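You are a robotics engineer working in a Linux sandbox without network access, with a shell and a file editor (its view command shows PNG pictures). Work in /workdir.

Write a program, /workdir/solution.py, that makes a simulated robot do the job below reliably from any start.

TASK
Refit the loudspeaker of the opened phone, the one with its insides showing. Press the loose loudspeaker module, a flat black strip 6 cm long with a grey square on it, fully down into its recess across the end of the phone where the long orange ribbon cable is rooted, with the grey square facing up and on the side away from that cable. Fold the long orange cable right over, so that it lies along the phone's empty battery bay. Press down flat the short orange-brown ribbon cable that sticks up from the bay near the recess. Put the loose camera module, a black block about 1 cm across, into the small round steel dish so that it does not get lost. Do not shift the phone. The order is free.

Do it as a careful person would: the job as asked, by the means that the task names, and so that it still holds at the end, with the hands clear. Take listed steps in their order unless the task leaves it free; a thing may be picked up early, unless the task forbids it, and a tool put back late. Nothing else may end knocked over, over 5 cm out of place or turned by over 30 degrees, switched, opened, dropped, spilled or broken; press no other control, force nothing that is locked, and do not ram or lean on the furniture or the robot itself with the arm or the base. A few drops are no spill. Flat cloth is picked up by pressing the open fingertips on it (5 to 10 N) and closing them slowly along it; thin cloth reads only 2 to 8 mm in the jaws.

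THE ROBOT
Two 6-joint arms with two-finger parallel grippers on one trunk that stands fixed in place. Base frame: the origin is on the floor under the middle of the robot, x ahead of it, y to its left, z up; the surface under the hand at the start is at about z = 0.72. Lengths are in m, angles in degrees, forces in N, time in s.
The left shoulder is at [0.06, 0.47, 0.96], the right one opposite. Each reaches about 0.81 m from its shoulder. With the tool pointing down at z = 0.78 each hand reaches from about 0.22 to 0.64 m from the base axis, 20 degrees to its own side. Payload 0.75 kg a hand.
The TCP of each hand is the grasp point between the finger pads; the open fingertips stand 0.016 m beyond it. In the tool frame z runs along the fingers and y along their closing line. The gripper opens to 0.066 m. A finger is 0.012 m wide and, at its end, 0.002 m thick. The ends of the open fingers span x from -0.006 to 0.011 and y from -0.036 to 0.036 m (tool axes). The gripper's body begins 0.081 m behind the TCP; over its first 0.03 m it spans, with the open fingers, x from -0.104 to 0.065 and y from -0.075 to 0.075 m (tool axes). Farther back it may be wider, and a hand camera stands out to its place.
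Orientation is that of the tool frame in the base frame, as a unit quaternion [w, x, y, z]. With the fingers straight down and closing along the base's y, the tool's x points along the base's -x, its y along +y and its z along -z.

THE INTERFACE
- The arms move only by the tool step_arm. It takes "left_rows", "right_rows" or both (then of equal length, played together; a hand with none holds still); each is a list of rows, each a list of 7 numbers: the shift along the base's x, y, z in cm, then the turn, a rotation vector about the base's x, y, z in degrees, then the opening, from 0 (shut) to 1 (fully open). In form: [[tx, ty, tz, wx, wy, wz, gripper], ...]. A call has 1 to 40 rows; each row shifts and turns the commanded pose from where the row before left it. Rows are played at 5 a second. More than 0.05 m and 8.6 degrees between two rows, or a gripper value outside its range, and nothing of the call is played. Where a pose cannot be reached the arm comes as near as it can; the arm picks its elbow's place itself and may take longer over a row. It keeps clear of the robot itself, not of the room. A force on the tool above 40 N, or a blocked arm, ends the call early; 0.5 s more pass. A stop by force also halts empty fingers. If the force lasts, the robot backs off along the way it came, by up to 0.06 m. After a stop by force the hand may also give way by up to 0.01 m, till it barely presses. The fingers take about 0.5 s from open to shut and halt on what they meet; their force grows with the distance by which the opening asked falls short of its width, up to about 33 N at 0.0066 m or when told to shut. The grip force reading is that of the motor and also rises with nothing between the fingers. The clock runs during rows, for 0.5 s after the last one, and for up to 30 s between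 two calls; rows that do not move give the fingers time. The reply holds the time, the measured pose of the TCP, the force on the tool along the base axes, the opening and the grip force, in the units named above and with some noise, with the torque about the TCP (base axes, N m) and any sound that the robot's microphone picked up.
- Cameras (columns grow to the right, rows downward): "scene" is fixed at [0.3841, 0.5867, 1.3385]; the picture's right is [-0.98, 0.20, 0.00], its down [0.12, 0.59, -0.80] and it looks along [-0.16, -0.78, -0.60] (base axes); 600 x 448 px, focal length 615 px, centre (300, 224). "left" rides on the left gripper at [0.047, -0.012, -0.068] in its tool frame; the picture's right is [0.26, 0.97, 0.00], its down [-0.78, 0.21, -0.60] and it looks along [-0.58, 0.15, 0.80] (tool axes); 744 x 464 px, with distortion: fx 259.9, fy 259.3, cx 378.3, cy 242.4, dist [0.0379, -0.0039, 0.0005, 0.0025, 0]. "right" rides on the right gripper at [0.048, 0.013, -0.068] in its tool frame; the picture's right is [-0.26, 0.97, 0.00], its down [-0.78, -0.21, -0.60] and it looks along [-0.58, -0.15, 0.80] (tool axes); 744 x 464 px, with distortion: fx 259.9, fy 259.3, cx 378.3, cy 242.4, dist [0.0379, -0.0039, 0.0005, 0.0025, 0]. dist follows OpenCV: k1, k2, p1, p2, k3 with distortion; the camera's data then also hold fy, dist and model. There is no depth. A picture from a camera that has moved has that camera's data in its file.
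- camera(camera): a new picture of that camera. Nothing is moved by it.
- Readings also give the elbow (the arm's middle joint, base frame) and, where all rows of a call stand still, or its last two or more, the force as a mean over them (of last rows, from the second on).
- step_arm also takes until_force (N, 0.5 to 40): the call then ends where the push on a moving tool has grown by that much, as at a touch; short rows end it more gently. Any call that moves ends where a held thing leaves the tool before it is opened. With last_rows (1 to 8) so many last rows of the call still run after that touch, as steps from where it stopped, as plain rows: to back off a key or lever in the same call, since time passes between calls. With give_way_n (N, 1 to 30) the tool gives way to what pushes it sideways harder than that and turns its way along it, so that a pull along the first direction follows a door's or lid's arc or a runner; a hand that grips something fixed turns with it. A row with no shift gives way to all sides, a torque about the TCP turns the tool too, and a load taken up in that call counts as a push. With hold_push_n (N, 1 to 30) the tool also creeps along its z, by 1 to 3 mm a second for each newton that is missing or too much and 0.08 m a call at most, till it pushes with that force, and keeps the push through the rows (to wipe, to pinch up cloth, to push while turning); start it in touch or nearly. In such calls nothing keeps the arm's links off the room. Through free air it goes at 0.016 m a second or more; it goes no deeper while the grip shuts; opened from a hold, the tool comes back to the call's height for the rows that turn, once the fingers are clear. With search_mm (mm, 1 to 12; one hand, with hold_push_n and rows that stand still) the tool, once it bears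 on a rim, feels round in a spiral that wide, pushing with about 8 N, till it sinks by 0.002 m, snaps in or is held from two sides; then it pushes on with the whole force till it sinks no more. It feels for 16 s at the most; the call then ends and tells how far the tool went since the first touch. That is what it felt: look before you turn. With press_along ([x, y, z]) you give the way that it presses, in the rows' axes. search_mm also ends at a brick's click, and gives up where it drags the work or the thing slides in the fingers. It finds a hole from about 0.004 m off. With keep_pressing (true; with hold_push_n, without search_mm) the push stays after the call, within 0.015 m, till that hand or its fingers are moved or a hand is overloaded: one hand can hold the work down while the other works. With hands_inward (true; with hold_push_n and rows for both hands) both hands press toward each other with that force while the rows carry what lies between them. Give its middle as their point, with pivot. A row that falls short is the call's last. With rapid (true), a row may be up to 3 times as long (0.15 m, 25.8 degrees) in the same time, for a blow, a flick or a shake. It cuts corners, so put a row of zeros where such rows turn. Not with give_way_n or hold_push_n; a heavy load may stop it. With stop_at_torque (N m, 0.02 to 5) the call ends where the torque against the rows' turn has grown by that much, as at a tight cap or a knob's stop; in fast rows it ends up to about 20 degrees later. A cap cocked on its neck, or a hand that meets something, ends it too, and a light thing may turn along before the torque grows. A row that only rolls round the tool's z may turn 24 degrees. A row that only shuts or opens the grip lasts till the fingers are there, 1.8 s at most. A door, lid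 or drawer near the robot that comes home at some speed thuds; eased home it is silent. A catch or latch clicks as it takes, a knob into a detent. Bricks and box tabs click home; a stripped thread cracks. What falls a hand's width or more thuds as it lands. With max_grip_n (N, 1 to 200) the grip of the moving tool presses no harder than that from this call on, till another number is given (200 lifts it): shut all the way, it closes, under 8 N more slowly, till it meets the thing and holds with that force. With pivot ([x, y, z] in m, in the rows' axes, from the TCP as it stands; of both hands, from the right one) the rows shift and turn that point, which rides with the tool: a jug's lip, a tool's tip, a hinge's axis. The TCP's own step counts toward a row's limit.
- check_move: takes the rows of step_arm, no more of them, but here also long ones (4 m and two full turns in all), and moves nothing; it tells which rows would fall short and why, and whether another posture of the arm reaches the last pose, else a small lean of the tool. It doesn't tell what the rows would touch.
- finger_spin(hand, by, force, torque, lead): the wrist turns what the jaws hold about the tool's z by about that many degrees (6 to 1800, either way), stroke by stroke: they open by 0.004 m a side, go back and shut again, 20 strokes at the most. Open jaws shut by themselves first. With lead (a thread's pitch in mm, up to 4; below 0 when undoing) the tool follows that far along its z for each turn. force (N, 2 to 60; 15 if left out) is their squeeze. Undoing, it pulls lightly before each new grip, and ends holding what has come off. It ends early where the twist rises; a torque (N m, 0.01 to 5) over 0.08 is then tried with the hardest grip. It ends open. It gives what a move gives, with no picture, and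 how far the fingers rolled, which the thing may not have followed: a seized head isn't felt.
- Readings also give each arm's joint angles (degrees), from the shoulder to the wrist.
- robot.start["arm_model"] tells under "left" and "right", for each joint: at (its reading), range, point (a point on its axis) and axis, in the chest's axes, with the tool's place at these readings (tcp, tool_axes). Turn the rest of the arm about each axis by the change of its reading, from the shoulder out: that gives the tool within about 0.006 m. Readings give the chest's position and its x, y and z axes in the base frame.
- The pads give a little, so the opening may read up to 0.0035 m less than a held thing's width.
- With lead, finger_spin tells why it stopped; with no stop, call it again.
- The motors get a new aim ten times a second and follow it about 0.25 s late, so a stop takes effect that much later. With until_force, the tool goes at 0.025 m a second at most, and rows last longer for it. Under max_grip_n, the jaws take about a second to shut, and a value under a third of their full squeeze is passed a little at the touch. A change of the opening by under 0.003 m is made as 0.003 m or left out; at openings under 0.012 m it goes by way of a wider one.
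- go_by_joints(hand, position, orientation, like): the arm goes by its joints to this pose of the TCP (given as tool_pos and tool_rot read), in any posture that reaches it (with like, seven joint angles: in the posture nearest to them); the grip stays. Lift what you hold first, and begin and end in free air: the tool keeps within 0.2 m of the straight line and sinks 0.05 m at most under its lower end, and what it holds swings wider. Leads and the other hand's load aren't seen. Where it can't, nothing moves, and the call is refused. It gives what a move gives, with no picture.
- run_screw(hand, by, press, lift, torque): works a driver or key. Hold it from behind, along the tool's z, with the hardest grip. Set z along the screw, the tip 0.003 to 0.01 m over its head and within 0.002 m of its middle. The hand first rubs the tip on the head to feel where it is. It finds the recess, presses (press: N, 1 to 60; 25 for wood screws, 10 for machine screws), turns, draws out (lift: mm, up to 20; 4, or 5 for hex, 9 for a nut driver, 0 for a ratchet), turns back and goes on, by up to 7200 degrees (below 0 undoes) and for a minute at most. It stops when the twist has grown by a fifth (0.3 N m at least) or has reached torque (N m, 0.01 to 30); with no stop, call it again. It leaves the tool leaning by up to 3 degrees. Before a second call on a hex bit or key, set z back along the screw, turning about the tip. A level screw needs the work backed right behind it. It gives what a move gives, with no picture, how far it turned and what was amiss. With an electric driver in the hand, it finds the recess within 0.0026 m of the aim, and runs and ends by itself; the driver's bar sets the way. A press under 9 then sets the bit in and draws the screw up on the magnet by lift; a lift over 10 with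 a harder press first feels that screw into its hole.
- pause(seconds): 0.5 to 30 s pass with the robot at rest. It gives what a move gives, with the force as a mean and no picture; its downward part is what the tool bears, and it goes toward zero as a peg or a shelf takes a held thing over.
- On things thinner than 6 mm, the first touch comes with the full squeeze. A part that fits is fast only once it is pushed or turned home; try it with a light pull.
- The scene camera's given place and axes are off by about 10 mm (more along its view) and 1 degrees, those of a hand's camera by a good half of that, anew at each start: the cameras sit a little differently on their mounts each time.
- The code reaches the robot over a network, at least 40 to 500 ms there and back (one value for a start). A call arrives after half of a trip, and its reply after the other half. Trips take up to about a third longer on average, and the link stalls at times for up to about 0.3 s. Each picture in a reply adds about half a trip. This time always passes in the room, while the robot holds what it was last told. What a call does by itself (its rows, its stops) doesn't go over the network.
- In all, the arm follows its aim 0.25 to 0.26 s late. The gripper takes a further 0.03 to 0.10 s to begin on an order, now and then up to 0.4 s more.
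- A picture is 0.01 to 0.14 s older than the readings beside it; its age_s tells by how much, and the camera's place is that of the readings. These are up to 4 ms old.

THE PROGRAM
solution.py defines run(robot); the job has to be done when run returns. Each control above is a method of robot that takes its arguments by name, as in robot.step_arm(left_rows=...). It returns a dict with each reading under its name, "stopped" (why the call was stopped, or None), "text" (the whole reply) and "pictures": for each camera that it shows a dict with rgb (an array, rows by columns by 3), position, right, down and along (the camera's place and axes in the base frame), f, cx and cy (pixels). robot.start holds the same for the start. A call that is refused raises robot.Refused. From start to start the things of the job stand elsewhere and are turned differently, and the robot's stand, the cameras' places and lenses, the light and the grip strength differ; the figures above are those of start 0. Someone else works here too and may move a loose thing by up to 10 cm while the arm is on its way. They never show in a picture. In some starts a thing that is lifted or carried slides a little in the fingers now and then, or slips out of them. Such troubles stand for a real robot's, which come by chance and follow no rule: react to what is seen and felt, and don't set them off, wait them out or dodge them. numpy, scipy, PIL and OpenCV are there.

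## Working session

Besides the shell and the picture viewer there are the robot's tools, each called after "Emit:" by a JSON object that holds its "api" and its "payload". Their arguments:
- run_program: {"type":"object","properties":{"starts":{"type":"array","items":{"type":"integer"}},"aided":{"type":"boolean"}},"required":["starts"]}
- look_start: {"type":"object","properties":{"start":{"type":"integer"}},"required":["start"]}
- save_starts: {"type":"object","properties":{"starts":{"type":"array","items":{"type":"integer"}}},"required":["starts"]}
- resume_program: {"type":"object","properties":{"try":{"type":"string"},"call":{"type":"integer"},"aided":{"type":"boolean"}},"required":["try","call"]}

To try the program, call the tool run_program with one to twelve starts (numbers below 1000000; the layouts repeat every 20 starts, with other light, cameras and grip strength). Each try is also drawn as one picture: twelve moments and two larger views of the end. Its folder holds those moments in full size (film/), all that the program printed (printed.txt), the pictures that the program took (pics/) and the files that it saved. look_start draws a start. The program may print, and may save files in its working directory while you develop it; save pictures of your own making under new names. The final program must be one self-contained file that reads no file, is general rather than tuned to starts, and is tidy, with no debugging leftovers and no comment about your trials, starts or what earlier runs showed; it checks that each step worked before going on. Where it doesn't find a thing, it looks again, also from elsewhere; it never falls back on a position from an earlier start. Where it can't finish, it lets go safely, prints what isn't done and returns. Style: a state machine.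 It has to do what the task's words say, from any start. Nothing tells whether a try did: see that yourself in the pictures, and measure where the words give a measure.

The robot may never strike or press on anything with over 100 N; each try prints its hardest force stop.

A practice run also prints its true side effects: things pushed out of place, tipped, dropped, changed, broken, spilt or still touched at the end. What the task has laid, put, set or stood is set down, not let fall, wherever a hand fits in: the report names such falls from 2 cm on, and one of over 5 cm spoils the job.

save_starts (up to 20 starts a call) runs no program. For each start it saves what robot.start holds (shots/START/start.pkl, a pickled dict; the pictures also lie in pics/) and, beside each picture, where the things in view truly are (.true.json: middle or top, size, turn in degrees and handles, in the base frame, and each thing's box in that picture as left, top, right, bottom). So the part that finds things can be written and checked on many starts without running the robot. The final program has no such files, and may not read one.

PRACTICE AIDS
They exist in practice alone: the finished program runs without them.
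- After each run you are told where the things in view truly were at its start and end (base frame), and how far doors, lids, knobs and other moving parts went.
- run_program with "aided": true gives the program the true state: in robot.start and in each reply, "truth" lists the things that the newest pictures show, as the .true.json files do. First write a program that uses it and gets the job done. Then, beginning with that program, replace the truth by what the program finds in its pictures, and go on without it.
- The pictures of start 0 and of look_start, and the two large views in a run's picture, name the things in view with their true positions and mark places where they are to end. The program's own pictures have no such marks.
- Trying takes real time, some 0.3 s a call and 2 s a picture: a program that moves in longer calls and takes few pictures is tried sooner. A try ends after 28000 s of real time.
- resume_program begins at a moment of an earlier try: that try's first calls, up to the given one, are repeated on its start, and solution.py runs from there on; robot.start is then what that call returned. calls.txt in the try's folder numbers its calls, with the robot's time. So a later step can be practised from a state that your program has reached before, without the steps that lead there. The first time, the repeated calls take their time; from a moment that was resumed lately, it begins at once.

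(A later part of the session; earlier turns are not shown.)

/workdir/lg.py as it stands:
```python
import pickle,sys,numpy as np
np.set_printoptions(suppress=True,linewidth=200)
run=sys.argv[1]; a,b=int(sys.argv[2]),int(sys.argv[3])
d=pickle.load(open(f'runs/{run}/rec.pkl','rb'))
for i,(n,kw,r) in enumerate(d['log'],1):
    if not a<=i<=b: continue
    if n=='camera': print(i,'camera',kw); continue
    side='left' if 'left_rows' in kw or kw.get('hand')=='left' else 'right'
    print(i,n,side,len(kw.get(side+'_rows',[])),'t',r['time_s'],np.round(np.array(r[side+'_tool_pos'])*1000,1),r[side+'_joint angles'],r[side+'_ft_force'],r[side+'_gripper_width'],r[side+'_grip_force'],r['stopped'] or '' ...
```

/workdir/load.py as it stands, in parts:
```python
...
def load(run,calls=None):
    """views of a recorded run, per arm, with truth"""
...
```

```bash
cd /workdir && python3 sm.py 044 && cat > t64.py <<'E'
import pickle,glob,re,sys,numpy as np
for d in sorted(sum([glob.glob('runs/%s*'%p) for p in sys.argv[1:]],[])):
    st=[(int(m[1]),m[2]) for m in re.finditer(r'\[(\d+)\] == (\w+)',open(d+'/log.txt').read())]
    L=pickle.load(open(d+'/rec.pkl','rb'))['log']; best={}
    for n,(name,kw,r) in enumerate(L):
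        if name!='step_arm': continue
        side='left' if 'left_rows' in kw else 'right'
        s=[x for k,x in st if k<=n][-1]; f=np.array(r[side+'_ft_force'])
        if np.linalg.norm(f)>best.get(s,(0,))[0]: best[s]=(round(np.linalg.norm(f)),n+1,f.round().tolist())
    print(d[5:],{k:v for k,v in best.items() if v[0]>24 and k!='press_speaker' or v[0]>35})
E
python3 t64.py 041 042 044
```

```text
044_start77 l:118/0.62 raise_long l:72/0.72 lay_long l:-1/0.81 s:51/0.7 lay_short s:4/0.75 pickM 
    !pick_module: the camera module is not where it was
    dish:0 dish:0 pickM dropM dish:88 pickS insertS inspectS  [ 0.1 -0.4 0.3] [-0.1 0.3 -0. ] pressS inspectS  [ 0. -0.4 0.7] [-0.2 -0.5 0.2] l:-1/0.75 s:1/0.76 dish:87 inspectS  [ 0.4 -0.4 0.9] [-0.5 -0.2 0. ] DONE
    calls 222
044_start83 l:121/0.79 raise_long l:70/0.82 lay_long l:1/0.87 s:54/0.74 lay_short s:5/0.83 pickM dropM dish:86 pickS insertS inspectS  [-0.2 0.1 0.3] [ 0.1 -0.3 0.3] pressS inspectS  [-0.1 0.4 -0.3] [ 0.1 0.3 -0.3] l:2/0.87 s:3/0.83 dish:89 inspectS  [-0.1 0.5 -0. ] [-0.3 -0.1 0.1] DONE
    calls 213
041_start49 {'pick_module': (27, 90, [-19.0, 17.0, 10.0])}
041_start56 {'pick_speaker': (30, 110, [-19.0, -22.0, 5.0])}
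041_start57 {'check_long_cable': (26, 30, [-12.0, -22.0, -2.0]), 'raise_long_cable': (27, 41, [-13.0, -24.0, -0.0]), 'lay_long_cable': (37, 54, [18.0, -32.0, -3.0]), 'pick_module': (30, 153, [18.0, 22.0, -8.0]), 'pick_speaker': (31, 179, [-18.0, 24.0, 10.0]), 'insert_speaker': (25, 183, [-10.0, 23.0, 2.0]), 'inspect_speaker': (28, 217, [-11.0, 26.0, 2.0])}
041_start58 {'raise_long_cable': (27, 40, [-16.0, 22.0, 2.0]), 'drop_module': (27, 121, [-22.0, -15.0, 5.0]), 'check_module': (25, 124, [19.0, 16.0, -3.0]), 'pick_speaker': (32, 148, [24.0, -21.0, -6.0])}
041_start59 {'pick_module': (31, 90, [-22.0, -18.0, 12.0]), 'check_module': (30, 100, [-25.0, -16.0, -2.0]), 'pick_speaker': (31, 117, [-24.0, -16.0, 11.0])}
041_start60 {'raise_long_cable': (28, 39, [-12.0, -26.0, -1.0]), 'lay_long_cable': (32, 51, [-18.0, 27.0, -1.0]), 'pick_module': (28, 88, [-19.0, 20.0, 3.0]), 'drop_module': (28, 99, [-17.0, 22.0, 3.0]), 'pick_speaker': (30, 132, [20.0, -23.0, -5.0])}
042_start61 {'lay_long_cable': (30, 51, [-16.0, 26.0, 0.0]), 'pick_speaker': (33, 125, [-24.0, 22.0, 9.0]), 'inspect_speaker': (30, 146, [-14.0, 26.0, 2.0])}
042_start62 {'check_long_cable': (31, 164, [18.0, -26.0, -0.0]), 'raise_long_cable': (37, 40, [22.0, -29.0, -6.0]), 'pick_module': (26, 97, [21.0, -15.0, -5.0]), 'pick_speaker': (30, 122, [-24.0, 17.0, 7.0])}
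042_start63 {'pick_module': (25, 89, [-18.0, -17.0, 6.0]), 'pick_speaker': (27, 116, [-20.0, -18.0, 5.0])}
042_start64 {'pick_module': (27, 103, [18.0, -18.0, -6.0]), 'drop_module': (27, 109, [-20.0, 18.0, 3.0]), 'check_module': (26, 193, [-20.0, 16.0, -2.0])}
042_start65 {}
042_start66 {'pick_module': (27, 101, [-17.0, -21.0, 1.0]), 'pick_speaker': (30, 148, [-20.0, 21.0, 9.0]), 'insert_speaker': (27, 165, [-11.0, 25.0, -3.0])}
042_start67 {'lay_long_cable': (25, 54, [-14.0, 20.0, -3.0]), 'check_short_cable': (25, 199, [-14.0, 21.0, -3.0]), 'pick_module': (30, 99, [-19.0, -22.0, 9.0]), 'pick_speaker': (28, 122, [21.0, -19.0, -5.0])}
042_start68 {'drop_module': (28, 99, [-21.0, 18.0, 2.0]), 'check_module': (25, 183, [-19.0, 16.0, 1.0])}
042_start69 {'pick_speaker': (26, 116, [-20.0, 16.0, 9.0])}
042_start70 {'pick_module': (27, 97, [-17.0, 20.0, 3.0])}
042_start71 {'pick_module': (25, 91, [-14.0, -19.0, 9.0]), 'pick_speaker': (34, 117, [-24.0, -22.0, 10.0])}
042_start72 {}
044_start77 {'check_long_cable': (25, 43, [12.0, 22.0, 0.0]), 'raise_long_cable': (27, 41, [-14.0, -23.0, -1.0]), 'lay_long_cable': (25, 51, [-13.0, 20.0, -3.0]), 'pick_speaker': (34, 144, [-21.0, 26.0, 6.0]), 'insert_speaker': (28, 156, [-11.0, 26.0, 4.0])}
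044_start83 {'pick_speaker': (28, 136, [-20.0, -18.0, 7.0])}
```

```bash
cd /workdir; python3 lg.py 044_start77 78 84 2>/dev/null | cut -c1-200 | head -20; awk '/== pick_module/{c++} c>=1 && c<3' runs/044_start77/log.txt | head -34 | cut -c1-170; grep -n "seat=" runs/044_start77/log.txt | cut -c1-150
```

```text
78 step_arm left 3 t 207.7 [280.4  13.5 739.9] [62.9, 49.5, 0.0, 75.1, 4.0, 57.5, 57.0] [3.6, -6.1, 4.3] 0.0 25.9 
79 step_arm left 2 t 208.9 [280.   14.6 737.8] [62.9, 49.7, 0.0, 75.2, 4.0, 57.4, 57.0] [0.1, 1.2, 6.7] 0.0 25.7 
80 step_arm left 2 t 210.1 [280.   14.6 737.8] [62.9, 49.7, 0.0, 75.2, 4.0, 57.4, 57.0] [4.7, -7.0, 9.3] 0.0 26.0 
81 step_arm left 2 t 211.3 [281.2  12.9 741.7] [62.9, 49.3, 0.0, 75.2, 3.9, 57.4, 57.1] [1.4, -3.6, -6.5] 0.0 25.8 
82 step_arm left 14 t 214.9 [289.5  14.3 856.8] [62.2, 38.9, 0.0, 70.5, 3.0, 72.9, 57.8] [-2.5, 3.1, -5.4] 0.0 26.0 
83 step_arm left 4 t 216.7 [306.9  26.6 858.8] [59.6, 38.5, 0.0, 71.0, 3.5, 73.1, 55.6] [8.4, -14.6, -1.5] 0.066 0.2 
84 camera {'camera': 'left'}
[86] == pick_module t=223
[86]   clutter 0.0
[86]   clutter 0.39
[86]   clutter 0.0
[86]   clutter 0.39
[86]   plan ('right', [(97, 20), (150, 20)])
[90]   spot camera module [444.2  27.6 720. ] 96.0
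   [call 91 truth] mod=(0.384, -0.01, 0.722, 101.0, 0)
[92]   locate camera module 1 None
pick_module: the camera module is not where it was
[92] == check_module t=243
[92]   plan ('right', [(0, 5)])
[95]   spot dish [ 470.4 -135.6  721.2] -0.0
[97]   spot dish [ 470.4 -135.4  720.2] -0.0
[97]   dark spot 0
[97]   plan ('right', [(180, 5)])
[100]   spot dish [ 469.3 -134.9  721.2] -0.0
[102]   spot dish [ 469.1 -134.6  720.1] -0.0
[102]   dark spot 0
[110]   locate camera module 3 (array([381.5, -10.7, 720. ]), np.float64(102.0))
[110] == pick_module t=291
[110]   clutter 0.0
[110]   clutter 0.0
[110]   clutter 0.0
[110]   clutter 0.0
[110]   plan ('right', [(102, 5), (90, 5)])
[112]   spot camera module [381.5 -10.1 720. ] 104.0
[114]   spot camera module [382.1 -10.1 720. ] 104.0
[119]   touch [ 0.3 -0.5  0.8] [4.4 3.2 9.1]
   [call 120 truth] mod=(0.383, -0.01, 0.722, 105.0, 0)
   [call 121 truth] mod=(0.382, -0.011, 0.742, 105.0, 0)
[121]   picked 6.8
[121] == drop_module t=316
[121]   plan ('right', [(90, 5)])
2:   [call 1 truth] spk=(0.437, 0.05, 0.722, -90.0, 0) seat=(0.292, -0.028, 0.722, -92.0, None) root=60.0 short=52.0 mod=(0.446, 0.028, 0.722, 100.0, 
144:   [call 185 truth] spk=(0.293, -0.03, 0.724, -91.0, 0) seat=(0.292, -0.029, 0.722, -92.0, None)
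```

Emit:
{"api": "run_program", "payload": {"starts": [84,85,86,87,88,89,90,91,92,93,94,95], "aided": true}}

```text
start 84: the program ran to its end; ended at 401 s after 190 calls; force stops 0; side effects: none; picture: runs/045_start84/film.png
truly, at the start (base frame, m): old loudspeaker module middle [0.437, 0.15, 0.722], turned -90.0 degrees; phone speaker seat top [0.292, 0.072, 0.722], turned -92.0 degrees; wide orange flat cable middle [0.325, 0.075, 0.742], turned to 60.0 degrees (shut 0.0, open 180.0); short brown flat cable middle [0.271, 0.098, 0.738], turned to 52.0 degrees (shut 0.0, open 100.0); front camera module middle [0.432, 0.029, 0.722], turned -114.0 degrees; steel screw dish middle [0.505, 0.014, 0.728], turned 37.0 degrees; wide cable plug middle [0.339, 0.039, 0.791], turned to -11.0 degrees (shut -25.0, open 1.0); wide cable middle middle [0.332, 0.058, 0.768], turned to -7.1 degrees (shut -25.0, open 1.0); old phone battery middle [0.358, -0.016, 0.722], turned -136.0 degrees; old phone battery pull tab middle [0.386, -0.044, 0.722], turned to -9.0 degrees (shut -9.0, open 180.0); swivel cap middle [0.385, 0.258, 0.728], turned to 0.0 degrees (shut 0.0, open 360.0); old phone battery lead middle [0.38, 0.035, 0.723], turned to -0.1 degrees (shut -10.0, open 170.0); blue flux box middle [0.461, 0.344, 0.75], turned -46.0 degrees; white pry card middle [0.419, 0.263, 0.72], turned -90.0 degrees; precision screwdriver middle [0.339, 0.294, 0.726], turned -37.0 degrees; sim eject pin middle [0.367, 0.306, 0.72], turned -90.0 degrees
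truly, at the end (base frame, m): old loudspeaker module middle [0.293, 0.069, 0.724], turned -91.0 degrees; phone speaker seat top [0.293, 0.07, 0.722], turned -91.0 degrees; wide orange flat cable middle [0.322, 0.099, 0.727], turned to 180.0 degrees (shut 0.0, open 180.0); short brown flat cable middle [0.272, 0.104, 0.723], turned to -0.0 degrees (shut 0.0, open 100.0); front camera module middle [0.506, 0.014, 0.726], turned -61.0 degrees; steel screw dish middle [0.504, 0.015, 0.728], turned 37.0 degrees; small parts cabinet middle [0.495, -0.32, 0.798], turned 90.0 degrees; blue flux box middle [0.461, 0.344, 0.75], turned -46.0 degrees; navy tin lid middle [0.399, 0.383, 0.736], turned -90.0 degrees; solder paste box middle [0.428, 0.363, 0.738], turned -115.0 degrees; precision screwdriver middle [0.339, 0.294, 0.726], turned -37.0 degrees; swivel cap middle [0.385, 0.258, 0.728], turned to 0.0 degrees (shut 0.0, open 360.0); sim eject pin middle [0.367, 0.306, 0.72], turned -90.0 degrees; ribbed pry tool middle [0.301, 0.335, 0.724], turned 171.0 degrees; amber heat tape roll middle [0.433, 0.408, 0.74], turned -90.0 degrees; wipes box middle [0.502, 0.405, 0.761], turned -47.0 degrees
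truly, parts that move: wide orange flat cable turns from 0 (shut) to 180 (open) degrees: 60 at the start, 60 to 180 on the way, 180 at the end; short brown flat cable turns from 0 (shut) to 100 (open) degrees: 52 at the start, -0 to 52 on the way, -0 at the end; wide cable plug turns from -25 (shut) to 1 (open) degrees: -11 at the start, -11 to -3.3 on the way, -3.3 at the end; wide cable middle turns from -25 (shut) to 1 (open) degrees: -7.1 at the start, -7.1 to 1 on the way, 1 at the end; old phone battery pull tab turns from -9 (shut) to 180 (open) degrees: -9 at the start, -9 to -9 on the way, -9 at the end; swivel cap turns from 0 (shut) to 360 (open) degrees: 0 at the start, 0 to 0 on the way, 0 at the end; old phone battery lead turns from -10 (shut) to 170 (open) degrees: -0.1 at the start, -0.1 to -0.1 on the way, -0.1 at the end; screen cleaner spray trigger turns from 0 (shut) to 20 (open) degrees: -0 at the start, -0 to -0 on the way, -0 at the end

start 85: the program ran to its end; ended at 460 s after 195 calls; force stops 0; side effects: none; picture: runs/045_start85/film.png
truly, at the start (base frame, m): old loudspeaker module middle [0.437, 0.05, 0.722], turned -90.0 degrees; phone speaker seat top [0.292, -0.028, 0.722], turned -92.0 degrees; wide orange flat cable middle [0.325, -0.025, 0.742], turned to 60.0 degrees (shut 0.0, open 180.0); short brown flat cable middle [0.271, -0.002, 0.738], turned to 52.0 degrees (shut 0.0, open 100.0); front camera module middle [0.498, 0.033, 0.722], turned -122.0 degrees; steel screw dish middle [0.518, -0.062, 0.728], turned 79.0 degrees; wide cable plug middle [0.339, -0.061, 0.791], turned to -11.0 degrees (shut -25.0, open 1.0); swivel cap middle [0.385, 0.158, 0.728], turned to 0.0 degrees (shut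 0.0, open 360.0); precision screwdriver middle [0.339, 0.194, 0.726], turned -37.0 degrees; fine tweezer leaf middle [0.285, 0.168, 0.724], turned to 8.2 degrees (shut 0.0, open 8.0); fine tweezers middle [0.293, 0.175, 0.724], turned 1.0 degrees; perforated tweezer leaf middle [0.291, 0.207, 0.726], turned to 1.7 degrees (shut 0.0, open 2.0); wide cable middle middle [0.332, -0.042, 0.768], turned to -7.1 degrees (shut -25.0, open 1.0); perforated tweezers middle [0.283, 0.212, 0.723], turned 147.0 degrees; small steel bracket middle [0.392, 0.07, 0.72], turned -90.0 degrees; opened phone middle [0.296, 0.033, 0.724], turned -92.0 degrees
truly, at the end (base frame, m): old loudspeaker module middle [0.293, -0.029, 0.724], turned -91.0 degrees; phone speaker seat top [0.292, -0.029, 0.722], turned -92.0 degrees; wide orange flat cable middle [0.321, 0.0, 0.727], turned to 180.0 degrees (shut 0.0, open 180.0); short brown flat cable middle [0.271, 0.005, 0.723], turned to -0.0 degrees (shut 0.0, open 100.0); front camera module middle [0.52, -0.061, 0.726], turned -120.0 degrees; steel screw dish middle [0.518, -0.062, 0.728], turned 79.0 degrees; ports drawer middle [0.499, -0.333, 0.839], slid to 0.0 (shut 0.0, open 0.105); brackets drawer middle [0.499, -0.333, 0.788], slid to 0.0 (shut 0.0, open 0.105); small parts cabinet middle [0.495, -0.42, 0.798], turned 90.0 degrees; stickers box middle [0.473, 0.342, 0.754], turned -45.0 degrees; navy tin lid middle [0.399, 0.283, 0.736], turned -90.0 degrees; amber heat tape roll middle [0.433, 0.308, 0.74], turned -90.0 degrees; solder paste box middle [0.428, 0.263, 0.738], turned -115.0 degrees; clear parts tub middle [0.46, 0.298, 0.75], turned -46.0 degrees; blue flux box middle [0.461, 0.244, 0.75], turned -46.0 degrees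; old blue toothbrush middle [0.297, 0.304, 0.727], turned -90.0 degrees
truly, parts that move: wide orange flat cable turns from 0 (shut) to 180 (open) degrees: 60 at the start, 60 to 180 on the way, 180 at the end; short brown flat cable turns from 0 (shut) to 100 (open) degrees: 52 at the start, -0 to 52 on the way, -0 at the end; wide cable plug turns from -25 (shut) to 1 (open) degrees: -11 at the start, -11 to -3.3 on the way, -3.3 at the end; swivel cap turns from 0 (shut) to 360 (open) degrees: 0 at the start, 0 to 0 on the way, 0 at the end; fine tweezer leaf turns from 0 (shut) to 8 (open) degrees: 8.2 at the start, 8.2 to 8.2 on the way, 8.2 at the end; perforated tweezer leaf turns from 0 (shut) to 2 (open) degrees: 1.7 at the start, 1.7 to 1.7 on the way, 1.7 at the end; wide cable middle turns from -25 (shut) to 1 (open) degrees: -7.1 at the start, -7.1 to 1 on the way, 1 at the end; screen cleaner spray trigger turns from 0 (shut) to 20 (open) degrees: -0 at the start, -0 to -0 on the way, -0 at the end

start 86: the program ran to its end; ended at 581 s after 252 calls; force stops 0; side effects: none; picture: runs/045_start86/film.png
truly, at the start (base frame, m): old loudspeaker module middle [0.437, 0.05, 0.722], turned -90.0 degrees; phone speaker seat top [0.292, -0.028, 0.722], turned -92.0 degrees; short brown flat cable middle [0.271, -0.002, 0.738], turned to 52.0 degrees (shut 0.0, open 100.0); front camera module middle [0.481, -0.086, 0.722], turned -17.0 degrees; steel screw dish middle [0.532, 0.048, 0.728], turned 58.0 degrees; swivel cap middle [0.385, 0.158, 0.728], turned to 0.0 degrees (shut 0.0, open 360.0); wide cable plug middle [0.339, -0.061, 0.791], turned to -11.0 degrees (shut -25.0, open 1.0); blue flux box middle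 [0.461, 0.244, 0.75], turned -46.0 degrees; precision screwdriver middle [0.339, 0.194, 0.726], turned -37.0 degrees; white pry card middle [0.419, 0.163, 0.72], turned -90.0 degrees; sim eject pin middle [0.367, 0.206, 0.72], turned -90.0 degrees; solder paste box middle [0.428, 0.263, 0.738], turned -115.0 degrees; old phone battery pull tab middle [0.386, -0.144, 0.722], turned to -9.0 degrees (shut -9.0, open 180.0); navy tin lid middle [0.399, 0.283, 0.736], turned -90.0 degrees; fine tweezer leaf middle [0.285, 0.168, 0.724], turned to 8.2 degrees (shut 0.0, open 8.0); fine tweezers middle [0.293, 0.175, 0.724], turned 1.0 degrees
truly, at the end (base frame, m): old loudspeaker module middle [0.293, -0.029, 0.724], turned -92.0 degrees; phone speaker seat top [0.292, -0.028, 0.722], turned -92.0 degrees; wide orange flat cable middle [0.321, 0.001, 0.727], turned to 180.0 degrees (shut 0.0, open 180.0); short brown flat cable middle [0.271, 0.006, 0.723], turned to -0.0 degrees (shut 0.0, open 100.0); front camera module middle [0.531, 0.048, 0.726], turned -1.0 degrees; steel screw dish middle [0.532, 0.048, 0.728], turned 58.0 degrees; screen cleaner spray trigger middle [0.409, 0.475, 0.9], turned to -0.0 degrees (shut 0.0, open 20.0); small parts cabinet middle [0.495, -0.42, 0.798], turned 90.0 degrees; screen cleaner spray middle [0.44, 0.475, 0.832], turned 0.0 degrees; navy tin lid middle [0.399, 0.283, 0.736], turned -90.0 degrees; stickers box middle [0.473, 0.342, 0.754], turned -45.0 degrees; amber heat tape roll middle [0.433, 0.308, 0.74], turned -90.0 degrees; wipes box middle [0.502, 0.305, 0.761], turned -47.0 degrees; solder paste box middle [0.428, 0.263, 0.738], turned -115.0 degrees; clear parts tub middle [0.46, 0.298, 0.75], turned -46.0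 degrees; blue flux box middle [0.461, 0.244, 0.75], turned -46.0 degrees
truly, parts that move: short brown flat cable turns from 0 (shut) to 100 (open) degrees: 52 at the start, -0 to 52 on the way, -0 at the end; swivel cap turns from 0 (shut) to 360 (open) degrees: 0 at the start, 0 to 0 on the way, 0 at the end; wide cable plug turns from -25 (shut) to 1 (open) degrees: -11 at the start, -11 to -3.3 on the way, -3.3 at the end; old phone battery pull tab turns from -9 (shut) to 180 (open) degrees: -9 at the start, -9 to -9 on the way, -9 at the end; fine tweezer leaf turns from 0 (shut) to 8 (open) degrees: 8.2 at the start, 8.2 to 8.2 on the way, 8.2 at the end; screen cleaner spray trigger turns from 0 (shut) to 20 (open) degrees: -0 at the start, -0 to -0 on the way, -0 at the end; new phone battery lead turns from -10 (shut) to 170 (open) degrees: -0.1 at the start, -0.1 to -0.1 on the way, -0.1 at the end; perforated tweezer leaf turns from 0 (shut) to 2 (open) degrees: 1.7 at the start, 1.7 to 1.7 on the way, 1.7 at the end

start 87: the program ran to its end; ended at 510 s after 222 calls; force stops 0; side effects: none; picture: runs/045_start87/film.png
truly, at the start (base frame, m): old loudspeaker module middle [0.487, 0.05, 0.722], turned -90.0 degrees; phone speaker seat top [0.342, -0.028, 0.722], turned -92.0 degrees; wide orange flat cable middle [0.375, -0.025, 0.742], turned to 60.0 degrees (shut 0.0, open 180.0); short brown flat cable middle [0.321, -0.002, 0.738], turned to 52.0 degrees (shut 0.0, open 100.0); front camera module middle [0.415, 0.019, 0.722], turned 119.0 degrees; steel screw dish middle [0.524, -0.124, 0.728], turned 141.0 degrees; wide cable plug middle [0.389, -0.062, 0.791], turned to -11.0 degrees (shut -25.0,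 open 1.0); wide cable middle middle [0.382, -0.042, 0.768], turned to -7.1 degrees (shut -25.0, open 1.0); precision screwdriver middle [0.389, 0.194, 0.726], turned -37.0 degrees; swivel cap middle [0.435, 0.158, 0.728], turned to 0.0 degrees (shut 0.0, open 360.0); perforated tweezer leaf middle [0.341, 0.207, 0.726], turned to 1.7 degrees (shut 0.0, open 2.0); fine tweezers middle [0.343, 0.175, 0.724], turned 1.0 degrees; fine tweezer leaf middle [0.335, 0.168, 0.724], turned to 8.2 degrees (shut 0.0, open 8.0); perforated tweezers middle [0.333, 0.212, 0.723], turned 147.0 degrees; ribbed pry tool middle [0.351, 0.235, 0.724], turned 171.0 degrees; sim eject pin middle [0.417, 0.206, 0.72], turned -90.0 degrees
truly, at the end (base frame, m): old loudspeaker module middle [0.343, -0.028, 0.724], turned -91.0 degrees; phone speaker seat top [0.342, -0.028, 0.722], turned -92.0 degrees; wide orange flat cable middle [0.371, 0.001, 0.727], turned to 180.0 degrees (shut 0.0, open 180.0); short brown flat cable middle [0.321, 0.006, 0.723], turned to -0.0 degrees (shut 0.0, open 100.0); front camera module middle [0.525, -0.125, 0.726], turned 120.0 degrees; steel screw dish middle [0.524, -0.124, 0.728], turned 141.0 degrees; ports drawer middle [0.549, -0.333, 0.839], slid to 0.0 (shut 0.0, open 0.105); cameras drawer middle [0.549, -0.42, 0.839], slid to 0.0 (shut 0.0, open 0.105); small parts cabinet middle [0.545, -0.42, 0.798], turned 90.0 degrees; brackets drawer middle [0.549, -0.333, 0.788], slid to 0.0 (shut 0.0, open 0.105); ribbed pry tool middle [0.351, 0.235, 0.724], turned 171.0 degrees; clear parts tub middle [0.51, 0.298, 0.75], turned -46.0 degrees; perforated tweezer leaf middle [0.341, 0.207, 0.726], turned to 1.7 degrees (shut 0.0, open 2.0); trays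 drawer middle [0.549, -0.42, 0.788], slid to 0.0 (shut 0.0, open 0.105); perforated tweezers middle [0.333, 0.212, 0.723], turned 147.0 degrees; precision screwdriver middle [0.389, 0.194, 0.726], turned -37.0 degrees
truly, parts that move: wide orange flat cable turns from 0 (shut) to 180 (open) degrees: 60 at the start, 60 to 180 on the way, 180 at the end; short brown flat cable turns from 0 (shut) to 100 (open) degrees: 52 at the start, -0 to 52 on the way, -0 at the end; wide cable plug turns from -25 (shut) to 1 (open) degrees: -11 at the start, -11 to -3.3 on the way, -3.3 at the end; wide cable middle turns from -25 (shut) to 1 (open) degrees: -7.1 at the start, -7.1 to 1 on the way, 1 at the end; swivel cap turns from 0 (shut) to 360 (open) degrees: 0 at the start, 0 to 0 on the way, 0 at the end; perforated tweezer leaf turns from 0 (shut) to 2 (open) degrees: 1.7 at the start, 1.7 to 1.7 on the way, 1.7 at the end; fine tweezer leaf turns from 0 (shut) to 8 (open) degrees: 8.2 at the start, 8.2 to 8.2 on the way, 8.2 at the end; screen cleaner spray trigger turns from 0 (shut) to 20 (open) degrees: -0 at the start, -0 to -0 on the way, -0 at the end

start 88: the program ran to its end; ended at 393 s after 184 calls; force stops 0; side effects: none; picture: runs/045_start88/film.png
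truly, at the start (base frame, m): old loudspeaker module middle [0.437, 0.15, 0.722], turned -90.0 degrees; phone speaker seat top [0.292, 0.072, 0.722], turned -92.0 degrees; wide orange flat cable middle [0.325, 0.075, 0.742], turned to 60.0 degrees (shut 0.0, open 180.0); short brown flat cable middle [0.271, 0.098, 0.738], turned to 52.0 degrees (shut 0.0, open 100.0); front camera module middle [0.37, 0.223, 0.722], turned -48.0 degrees; steel screw dish middle [0.512, 0.058, 0.728], turned 149.0 degrees; wide cable plug middle [0.339, 0.039, 0.791], turned to -11.0 degrees (shut -25.0, open 1.0); wide cable middle middle [0.332, 0.058, 0.768], turned to -7.1 degrees (shut -25.0, open 1.0); old phone battery middle [0.358, -0.016, 0.722], turned -136.0 degrees; old phone battery pull tab middle [0.386, -0.044, 0.722], turned to -9.0 degrees (shut -9.0, open 180.0); blue flux box middle [0.461, 0.344, 0.75], turned -46.0 degrees; swivel cap middle [0.385, 0.259, 0.728], turned to 0.0 degrees (shut 0.0, open 360.0); old phone battery lead middle [0.38, 0.035, 0.723], turned to -0.1 degrees (shut -10.0, open 170.0); precision screwdriver middle [0.338, 0.294, 0.726], turned -37.0 degrees; solder paste box middle [0.428, 0.364, 0.738], turned -115.0 degrees; white pry card middle [0.419, 0.263, 0.72], turned -90.0 degrees
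truly, at the end (base frame, m): old loudspeaker module middle [0.292, 0.071, 0.724], turned -91.0 degrees; phone speaker seat top [0.292, 0.072, 0.722], turned -92.0 degrees; wide orange flat cable middle [0.321, 0.101, 0.727], turned to 180.0 degrees (shut 0.0, open 180.0); short brown flat cable middle [0.271, 0.106, 0.723], turned to -0.0 degrees (shut 0.0, open 100.0); front camera module middle [0.514, 0.056, 0.726], turned 120.0 degrees; steel screw dish middle [0.512, 0.058, 0.728], turned 149.0 degrees; ports drawer middle [0.499, -0.233, 0.839], slid to 0.0 (shut 0.0, open 0.105); small parts cabinet middle [0.495, -0.32, 0.798], turned 90.0 degrees; trays drawer middle [0.499, -0.32, 0.788], slid to 0.0 (shut 0.0, open 0.105); brackets drawer middle [0.499, -0.233, 0.788], slid to 0.0 (shut 0.0, open 0.105); precision screwdriver middle [0.338, 0.294, 0.726], turned -37.0 degrees; swivel cap middle [0.385, 0.259, 0.728], turned to 0.0 degrees (shut 0.0, open 360.0); ribbed pry tool middle [0.301, 0.335, 0.724], turned 171.0 degrees; sim eject pin middle [0.367, 0.306, 0.72], turned -90.0 degrees; perforated tweezer leaf middle [0.291, 0.307, 0.726], turned to 1.7 degrees (shut 0.0, open 2.0); perforated tweezers middle [0.283, 0.312, 0.723], turned 147.0 degrees
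truly, parts that move: wide orange flat cable turns from 0 (shut) to 180 (open) degrees: 60 at the start, 60 to 180 on the way, 180 at the end; short brown flat cable turns from 0 (shut) to 100 (open) degrees: 52 at the start, -0 to 52 on the way, -0 at the end; wide cable plug turns from -25 (shut) to 1 (open) degrees: -11 at the start, -11 to -3.3 on the way, -3.3 at the end; wide cable middle turns from -25 (shut) to 1 (open) degrees: -7.1 at the start, -7.1 to 1 on the way, 1 at the end; old phone battery pull tab turns from -9 (shut) to 180 (open) degrees: -9 at the start, -9 to -9 on the way, -9 at the end; swivel cap turns from 0 (shut) to 360 (open) degrees: 0 at the start, 0 to 0 on the way, 0 at the end; old phone battery lead turns from -10 (shut) to 170 (open) degrees: -0.1 at the start, -0.1 to -0.1 on the way, -0.1 at the end; ports drawer slides from 0 (shut) to 105 (open) mm: 0 at the start, 0 to 0 on the way, 0 at the end

start 89: the program ran to its end; ended at 348 s after 190 calls; force stops 0; side effects: none; picture: runs/045_start89/film.png
truly, at the start (base frame, m): old loudspeaker module middle [0.487, 0.15, 0.722], turned -90.0 degrees; phone speaker seat top [0.342, 0.072, 0.722], turned -92.0 degrees; wide orange flat cable middle [0.375, 0.075, 0.742], turned to 60.0 degrees (shut 0.0, open 180.0); short brown flat cable middle [0.321, 0.098, 0.738], turned to 52.0 degrees (shut 0.0, open 100.0); front camera module middle [0.505, 0.085, 0.722], turned 143.0 degrees; steel screw dish middle [0.546, 0.026, 0.728], turned 25.0 degrees; wide cable plug middle [0.389, 0.038, 0.791], turned to -11.0 degrees (shut -25.0, open 1.0); precision screwdriver middle [0.389, 0.294, 0.726], turned -37.0 degrees; swivel cap middle [0.435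, 0.258, 0.728], turned to 0.0 degrees (shut 0.0, open 360.0); fine tweezer leaf middle [0.335, 0.268, 0.724], turned to 8.2 degrees (shut 0.0, open 8.0); fine tweezers middle [0.343, 0.275, 0.724], turned 1.0 degrees; perforated tweezer leaf middle [0.341, 0.307, 0.726], turned to 1.7 degrees (shut 0.0, open 2.0); perforated tweezers middle [0.333, 0.312, 0.723], turned 147.0 degrees; sim eject pin middle [0.417, 0.306, 0.72], turned -90.0 degrees; ribbed pry tool middle [0.351, 0.335, 0.724], turned 171.0 degrees; opened phone middle [0.346, 0.133, 0.724], turned -92.0 degrees
truly, at the end (base frame, m): old loudspeaker module middle [0.342, 0.072, 0.724], turned -92.0 degrees; phone speaker seat top [0.342, 0.072, 0.722], turned -92.0 degrees; wide orange flat cable middle [0.371, 0.101, 0.727], turned to 180.0 degrees (shut 0.0, open 180.0); short brown flat cable middle [0.321, 0.106, 0.723], turned to -0.0 degrees (shut 0.0, open 100.0); front camera module middle [0.55, 0.023, 0.726], turned -150.0 degrees; steel screw dish middle [0.546, 0.026, 0.728], turned 25.0 degrees; ports drawer middle [0.549, -0.233, 0.839], slid to 0.0 (shut 0.0, open 0.105); small parts cabinet middle [0.545, -0.32, 0.798], turned 90.0 degrees; perforated tweezer leaf middle [0.341, 0.307, 0.726], turned to 1.7 degrees (shut 0.0, open 2.0); ribbed pry tool middle [0.351, 0.335, 0.724], turned 171.0 degrees; precision screwdriver middle [0.389, 0.294, 0.726], turned -37.0 degrees; perforated tweezers middle [0.333, 0.312, 0.723], turned 147.0 degrees; fine tweezers middle [0.343, 0.275, 0.724], turned 1.0 degrees; fine tweezer leaf middle [0.335, 0.268, 0.724], turned to 8.2 degrees (shut 0.0, open 8.0); old blue toothbrush middle [0.347, 0.404, 0.727], turned -90.0 degrees; sim eject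 pin middle [0.417, 0.306, 0.72], turned -90.0 degrees
truly, parts that move: wide orange flat cable turns from 0 (shut) to 180 (open) degrees: 60 at the start, 60 to 180 on the way, 180 at the end; short brown flat cable turns from 0 (shut) to 100 (open) degrees: 52 at the start, -0 to 52 on the way, -0 at the end; wide cable plug turns from -25 (shut) to 1 (open) degrees: -11 at the start, -11 to -3.3 on the way, -3.3 at the end; swivel cap turns from 0 (shut) to 360 (open) degrees: 0 at the start, 0 to 0 on the way, 0 at the end; fine tweezer leaf turns from 0 (shut) to 8 (open) degrees: 8.2 at the start, 8.2 to 8.2 on the way, 8.2 at the end; perforated tweezer leaf turns from 0 (shut) to 2 (open) degrees: 1.7 at the start, 1.7 to 1.7 on the way, 1.7 at the end; wide cable middle turns from -25 (shut) to 1 (open) degrees: -7.1 at the start, -7.1 to 1 on the way, 1 at the end; old phone battery pull tab turns from -9 (shut) to 180 (open) degrees: -9 at the start, -9 to -9 on the way, -9 at the end

start 90: the program ran to its end; ended at 432 s after 195 calls; force stops 0; side effects: none; picture: runs/045_start90/film.png
truly, at the start (base frame, m): old loudspeaker module middle [0.487, 0.0, 0.722], turned -90.0 degrees; phone speaker seat top [0.342, -0.078, 0.722], turned -92.0 degrees; wide orange flat cable middle [0.375, -0.075, 0.742], turned to 60.0 degrees (shut 0.0, open 180.0); short brown flat cable middle [0.321, -0.052, 0.738], turned to 52.0 degrees (shut 0.0, open 100.0); front camera module middle [0.463, 0.077, 0.722], turned -9.0 degrees; steel screw dish middle [0.527, -0.136, 0.728], turned -83.0 degrees; small parts cabinet middle [0.545, -0.47, 0.798], turned 90.0 degrees; old phone battery pull tab middle [0.436, -0.194,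 0.722], turned to -9.0 degrees (shut -9.0, open 180.0); wide cable plug middle [0.389, -0.112, 0.791], turned to -11.0 degrees (shut -25.0, open 1.0); new phone battery lead middle [0.567, -0.251, 0.723], turned to -0.1 degrees (shut -10.0, open 170.0); old phone battery middle [0.408, -0.166, 0.722], turned -136.0 degrees; wide cable middle middle [0.382, -0.092, 0.768], turned to -7.1 degrees (shut -25.0, open 1.0); new phone battery middle [0.618, -0.23, 0.722], turned 0.0 degrees; old phone battery lead middle [0.43, -0.115, 0.723], turned to -0.1 degrees (shut -10.0, open 170.0); new phone battery pull tab middle [0.617, -0.191, 0.722], turned to -9.0 degrees (shut -9.0, open 180.0); fine tweezer leaf middle [0.335, 0.118, 0.724], turned to 8.2 degrees (shut 0.0, open 8.0)
truly, at the end (base frame, m): old loudspeaker module middle [0.342, -0.079, 0.724], turned -91.0 degrees; phone speaker seat top [0.342, -0.078, 0.722], turned -92.0 degrees; wide orange flat cable middle [0.371, -0.049, 0.727], turned to 180.0 degrees (shut 0.0, open 180.0); short brown flat cable middle [0.321, -0.044, 0.723], turned to -0.0 degrees (shut 0.0, open 100.0); front camera module middle [0.527, -0.136, 0.726], turned -1.0 degrees; steel screw dish middle [0.527, -0.136, 0.728], turned -83.0 degrees; old blue toothbrush middle [0.347, 0.254, 0.727], turned -90.0 degrees; navy tin lid middle [0.449, 0.233, 0.736], turned -90.0 degrees; amber heat tape roll middle [0.483, 0.258, 0.74], turned -90.0 degrees; small parts cabinet middle [0.545, -0.47, 0.798], turned 90.0 degrees; solder paste box middle [0.478, 0.213, 0.738], turned -115.0 degrees; clear parts tub middle [0.51, 0.248, 0.75], turned -46.0 degrees; ribbed pry tool middle [0.351, 0.185, 0.724], turned 171.0 degrees; old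 phone battery pull tab middle [0.436, -0.194, 0.722], turned to -9.0 degrees (shut -9.0, open 180.0); blue flux box middle [0.511, 0.194, 0.75], turned -46.0 degrees; old phone battery middle [0.408, -0.166, 0.722], turned -136.0 degrees
truly, parts that move: wide orange flat cable turns from 0 (shut) to 180 (open) degrees: 60 at the start, 60 to 180 on the way, 180 at the end; short brown flat cable turns from 0 (shut) to 100 (open) degrees: 52 at the start, -0 to 52 on the way, -0 at the end; old phone battery pull tab turns from -9 (shut) to 180 (open) degrees: -9 at the start, -9 to -9 on the way, -9 at the end; wide cable plug turns from -25 (shut) to 1 (open) degrees: -11 at the start, -11 to -3.3 on the way, -3.3 at the end; new phone battery lead turns from -10 (shut) to 170 (open) degrees: -0.1 at the start, -0.1 to -0.1 on the way, -0.1 at the end; wide cable middle turns from -25 (shut) to 1 (open) degrees: -7.1 at the start, -7.1 to 1 on the way, 1 at the end; old phone battery lead turns from -10 (shut) to 170 (open) degrees: -0.1 at the start, -0.1 to -0.1 on the way, -0.1 at the end; new phone battery pull tab turns from -9 (shut) to 180 (open) degrees: -9 at the start, -9 to -9 on the way, -9 at the end

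start 91: the program ran to its end; ended at 433 s after 191 calls; force stops 0; side effects: none; picture: runs/045_start91/film.png
truly, at the start (base frame, m): old loudspeaker module middle [0.487, 0.0, 0.722], turned -90.0 degrees; phone speaker seat top [0.342, -0.078, 0.722], turned -92.0 degrees; wide orange flat cable middle [0.375, -0.075, 0.742], turned to 60.0 degrees (shut 0.0, open 180.0); short brown flat cable middle [0.321, -0.052, 0.738], turned to 52.0 degrees (shut 0.0, open 100.0); front camera module middle [0.473, 0.073, 0.722], turned 47.0 degrees; steel screw dish middle [0.589, -0.099, 0.728], turned 161.0 degrees; wide cable plug middle [0.389, -0.112, 0.791], turned to -11.0 degrees (shut -25.0, open 1.0); wide cable middle middle [0.382, -0.092, 0.768], turned to -7.1 degrees (shut -25.0, open 1.0); old phone battery middle [0.408, -0.166, 0.722], turned -136.0 degrees; old phone battery pull tab middle [0.436, -0.194, 0.722], turned to -9.0 degrees (shut -9.0, open 180.0); old phone battery lead middle [0.43, -0.115, 0.723], turned to -0.1 degrees (shut -10.0, open 170.0); ports drawer middle [0.549, -0.383, 0.839], slid to 0.0 (shut 0.0, open 0.105); fine tweezer leaf middle [0.335, 0.118, 0.724], turned to 8.2 degrees (shut 0.0, open 8.0); fine tweezers middle [0.343, 0.125, 0.724], turned 1.0 degrees; precision screwdriver middle [0.389, 0.144, 0.726], turned -37.0 degrees; perforated tweezer leaf middle [0.341, 0.157, 0.726], turned to 1.7 degrees (shut 0.0, open 2.0)
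truly, at the end (base frame, m): old loudspeaker module middle [0.343, -0.078, 0.724], turned -92.0 degrees; phone speaker seat top [0.342, -0.078, 0.722], turned -92.0 degrees; wide orange flat cable middle [0.371, -0.049, 0.727], turned to 180.0 degrees (shut 0.0, open 180.0); short brown flat cable middle [0.321, -0.044, 0.723], turned to -0.0 degrees (shut 0.0, open 100.0); front camera module middle [0.586, -0.099, 0.726], turned 30.0 degrees; steel screw dish middle [0.589, -0.099, 0.728], turned 161.0 degrees; ports drawer middle [0.549, -0.383, 0.839], slid to 0.0 (shut 0.0, open 0.105); cameras drawer middle [0.549, -0.47, 0.839], slid to 0.0 (shut 0.0, open 0.105); brackets drawer middle [0.549, -0.383, 0.788], slid to 0.0 (shut 0.0, open 0.105); old blue toothbrush middle [0.347, 0.254, 0.727], turned -90.0 degrees; small parts cabinet middle [0.545, -0.47, 0.798], turned 90.0 degrees; black pry card middle [0.439, 0.233, 0.72], turned -90.0 degrees; clear parts tub middle [0.51, 0.248, 0.75], turned -46.0 degrees; ribbed pry tool middle [0.351, 0.185, 0.724], turned 171.0 degrees; trays drawer middle [0.549, -0.47, 0.788], slid to 0.0 (shut 0.0, open 0.105); old phone battery pull tab middle [0.436, -0.194, 0.722], turned to -9.0 degrees (shut -9.0, open 180.0)
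truly, parts that move: wide orange flat cable turns from 0 (shut) to 180 (open) degrees: 60 at the start, 60 to 180 on the way, 180 at the end; short brown flat cable turns from 0 (shut) to 100 (open) degrees: 52 at the start, -0 to 52 on the way, -0 at the end; wide cable plug turns from -25 (shut) to 1 (open) degrees: -11 at the start, -11 to -3.3 on the way, -3.3 at the end; wide cable middle turns from -25 (shut) to 1 (open) degrees: -7.1 at the start, -7.1 to 1 on the way, 1 at the end; old phone battery pull tab turns from -9 (shut) to 180 (open) degrees: -9 at the start, -9 to -9 on the way, -9 at the end; old phone battery lead turns from -10 (shut) to 170 (open) degrees: -0.1 at the start, -0.1 to -0.1 on the way, -0.1 at the end; ports drawer slides from 0 (shut) to 105 (open) mm: 0 at the start, 0 to 0 on the way, 0 at the end; fine tweezer leaf turns from 0 (shut) to 8 (open) degrees: 8.2 at the start, 8.2 to 8.2 on the way, 8.2 at the end

start 92: the program ran to its end; ended at 1404 s after 498 calls; force stops 0; side effects: none; picture: runs/045_start92/film.png
truly, at the start (base frame, m): old loudspeaker module middle [0.437, 0.1, 0.722], turned -90.0 degrees; phone speaker seat top [0.292, 0.022, 0.722], turned -92.0 degrees; wide orange flat cable middle [0.325, 0.025, 0.742], turned to 60.0 degrees (shut 0.0, open 180.0); short brown flat cable middle [0.271, 0.048, 0.738], turned to 52.0 degrees (shut 0.0, open 100.0); front camera module middle [0.405, 0.081, 0.722], turned 10.0 degrees; steel screw dish middle [0.466, -0.075, 0.728], turned -178.0 degrees; wide cable plug middle [0.339, -0.011, 0.791], turned to -11.0 degrees (shut -25.0, open 1.0); swivel cap middle [0.385, 0.209, 0.728], turned to 0.0 degrees (shut 0.0, open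 360.0); precision screwdriver middle [0.338, 0.244, 0.726], turned -37.0 degrees; white pry card middle [0.419, 0.213, 0.72], turned -90.0 degrees; sim eject pin middle [0.367, 0.256, 0.72], turned -90.0 degrees; fine tweezer leaf middle [0.285, 0.218, 0.724], turned to 8.2 degrees (shut 0.0, open 8.0); fine tweezers middle [0.293, 0.225, 0.724], turned 1.0 degrees; blue flux box middle [0.461, 0.294, 0.75], turned -46.0 degrees; perforated tweezer leaf middle [0.291, 0.257, 0.726], turned to 1.7 degrees (shut 0.0, open 2.0); small steel bracket middle [0.392, 0.12, 0.72], turned -90.0 degrees
truly, at the end (base frame, m): old loudspeaker module middle [0.294, 0.021, 0.724], turned -91.0 degrees; phone speaker seat top [0.292, 0.021, 0.722], turned -91.0 degrees; wide orange flat cable middle [0.322, 0.05, 0.727], turned to 180.0 degrees (shut 0.0, open 180.0); short brown flat cable middle [0.271, 0.055, 0.723], turned to -0.0 degrees (shut 0.0, open 100.0); front camera module middle [0.434, 0.0, 0.726], turned -42.0 degrees; steel screw dish middle [0.466, -0.075, 0.728], turned -178.0 degrees; ports drawer middle [0.499, -0.283, 0.839], slid to 0.0 (shut 0.0, open 0.105); cameras drawer middle [0.499, -0.37, 0.839], slid to 0.0 (shut 0.0, open 0.105); small parts cabinet middle [0.495, -0.37, 0.798], turned 90.0 degrees; speakers drawer middle [0.499, -0.457, 0.839], slid to 0.0 (shut 0.0, open 0.105); brackets drawer middle [0.499, -0.283, 0.788], slid to 0.0 (shut 0.0, open 0.105); trays drawer middle [0.499, -0.37, 0.788], slid to 0.0 (shut 0.0, open 0.105); blue flux box middle [0.461, 0.294, 0.75], turned -46.0 degrees; clear parts tub middle [0.46, 0.348, 0.75], turned -46.0 degrees; motors drawer middle [0.499, -0.457, 0.788], slid to 0.0 (shut 0.0, open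 0.105); ribbed pry tool middle [0.301, 0.285, 0.724], turned 171.0 degrees
truly, parts that move: wide orange flat cable turns from 0 (shut) to 180 (open) degrees: 60 at the start, 60 to 180 on the way, 180 at the end; short brown flat cable turns from 0 (shut) to 100 (open) degrees: 52 at the start, -0 to 52 on the way, -0 at the end; wide cable plug turns from -25 (shut) to 1 (open) degrees: -11 at the start, -11 to -3.3 on the way, -3.3 at the end; swivel cap turns from 0 (shut) to 360 (open) degrees: 0 at the start, 0 to 0 on the way, 0 at the end; fine tweezer leaf turns from 0 (shut) to 8 (open) degrees: 8.2 at the start, 8.2 to 8.2 on the way, 8.2 at the end; perforated tweezer leaf turns from 0 (shut) to 2 (open) degrees: 1.7 at the start, 1.7 to 1.7 on the way, 1.7 at the end; screen cleaner spray trigger turns from 0 (shut) to 20 (open) degrees: -0 at the start, -0 to -0 on the way, -0 at the end; wide cable middle turns from -25 (shut) to 1 (open) degrees: -7.1 at the start, -7.1 to 1 on the way, 1 at the end

start 93: the program ran to its end; ended at 474 s after 219 calls; force stops 0; side effects: none; picture: runs/045_start93/film.png
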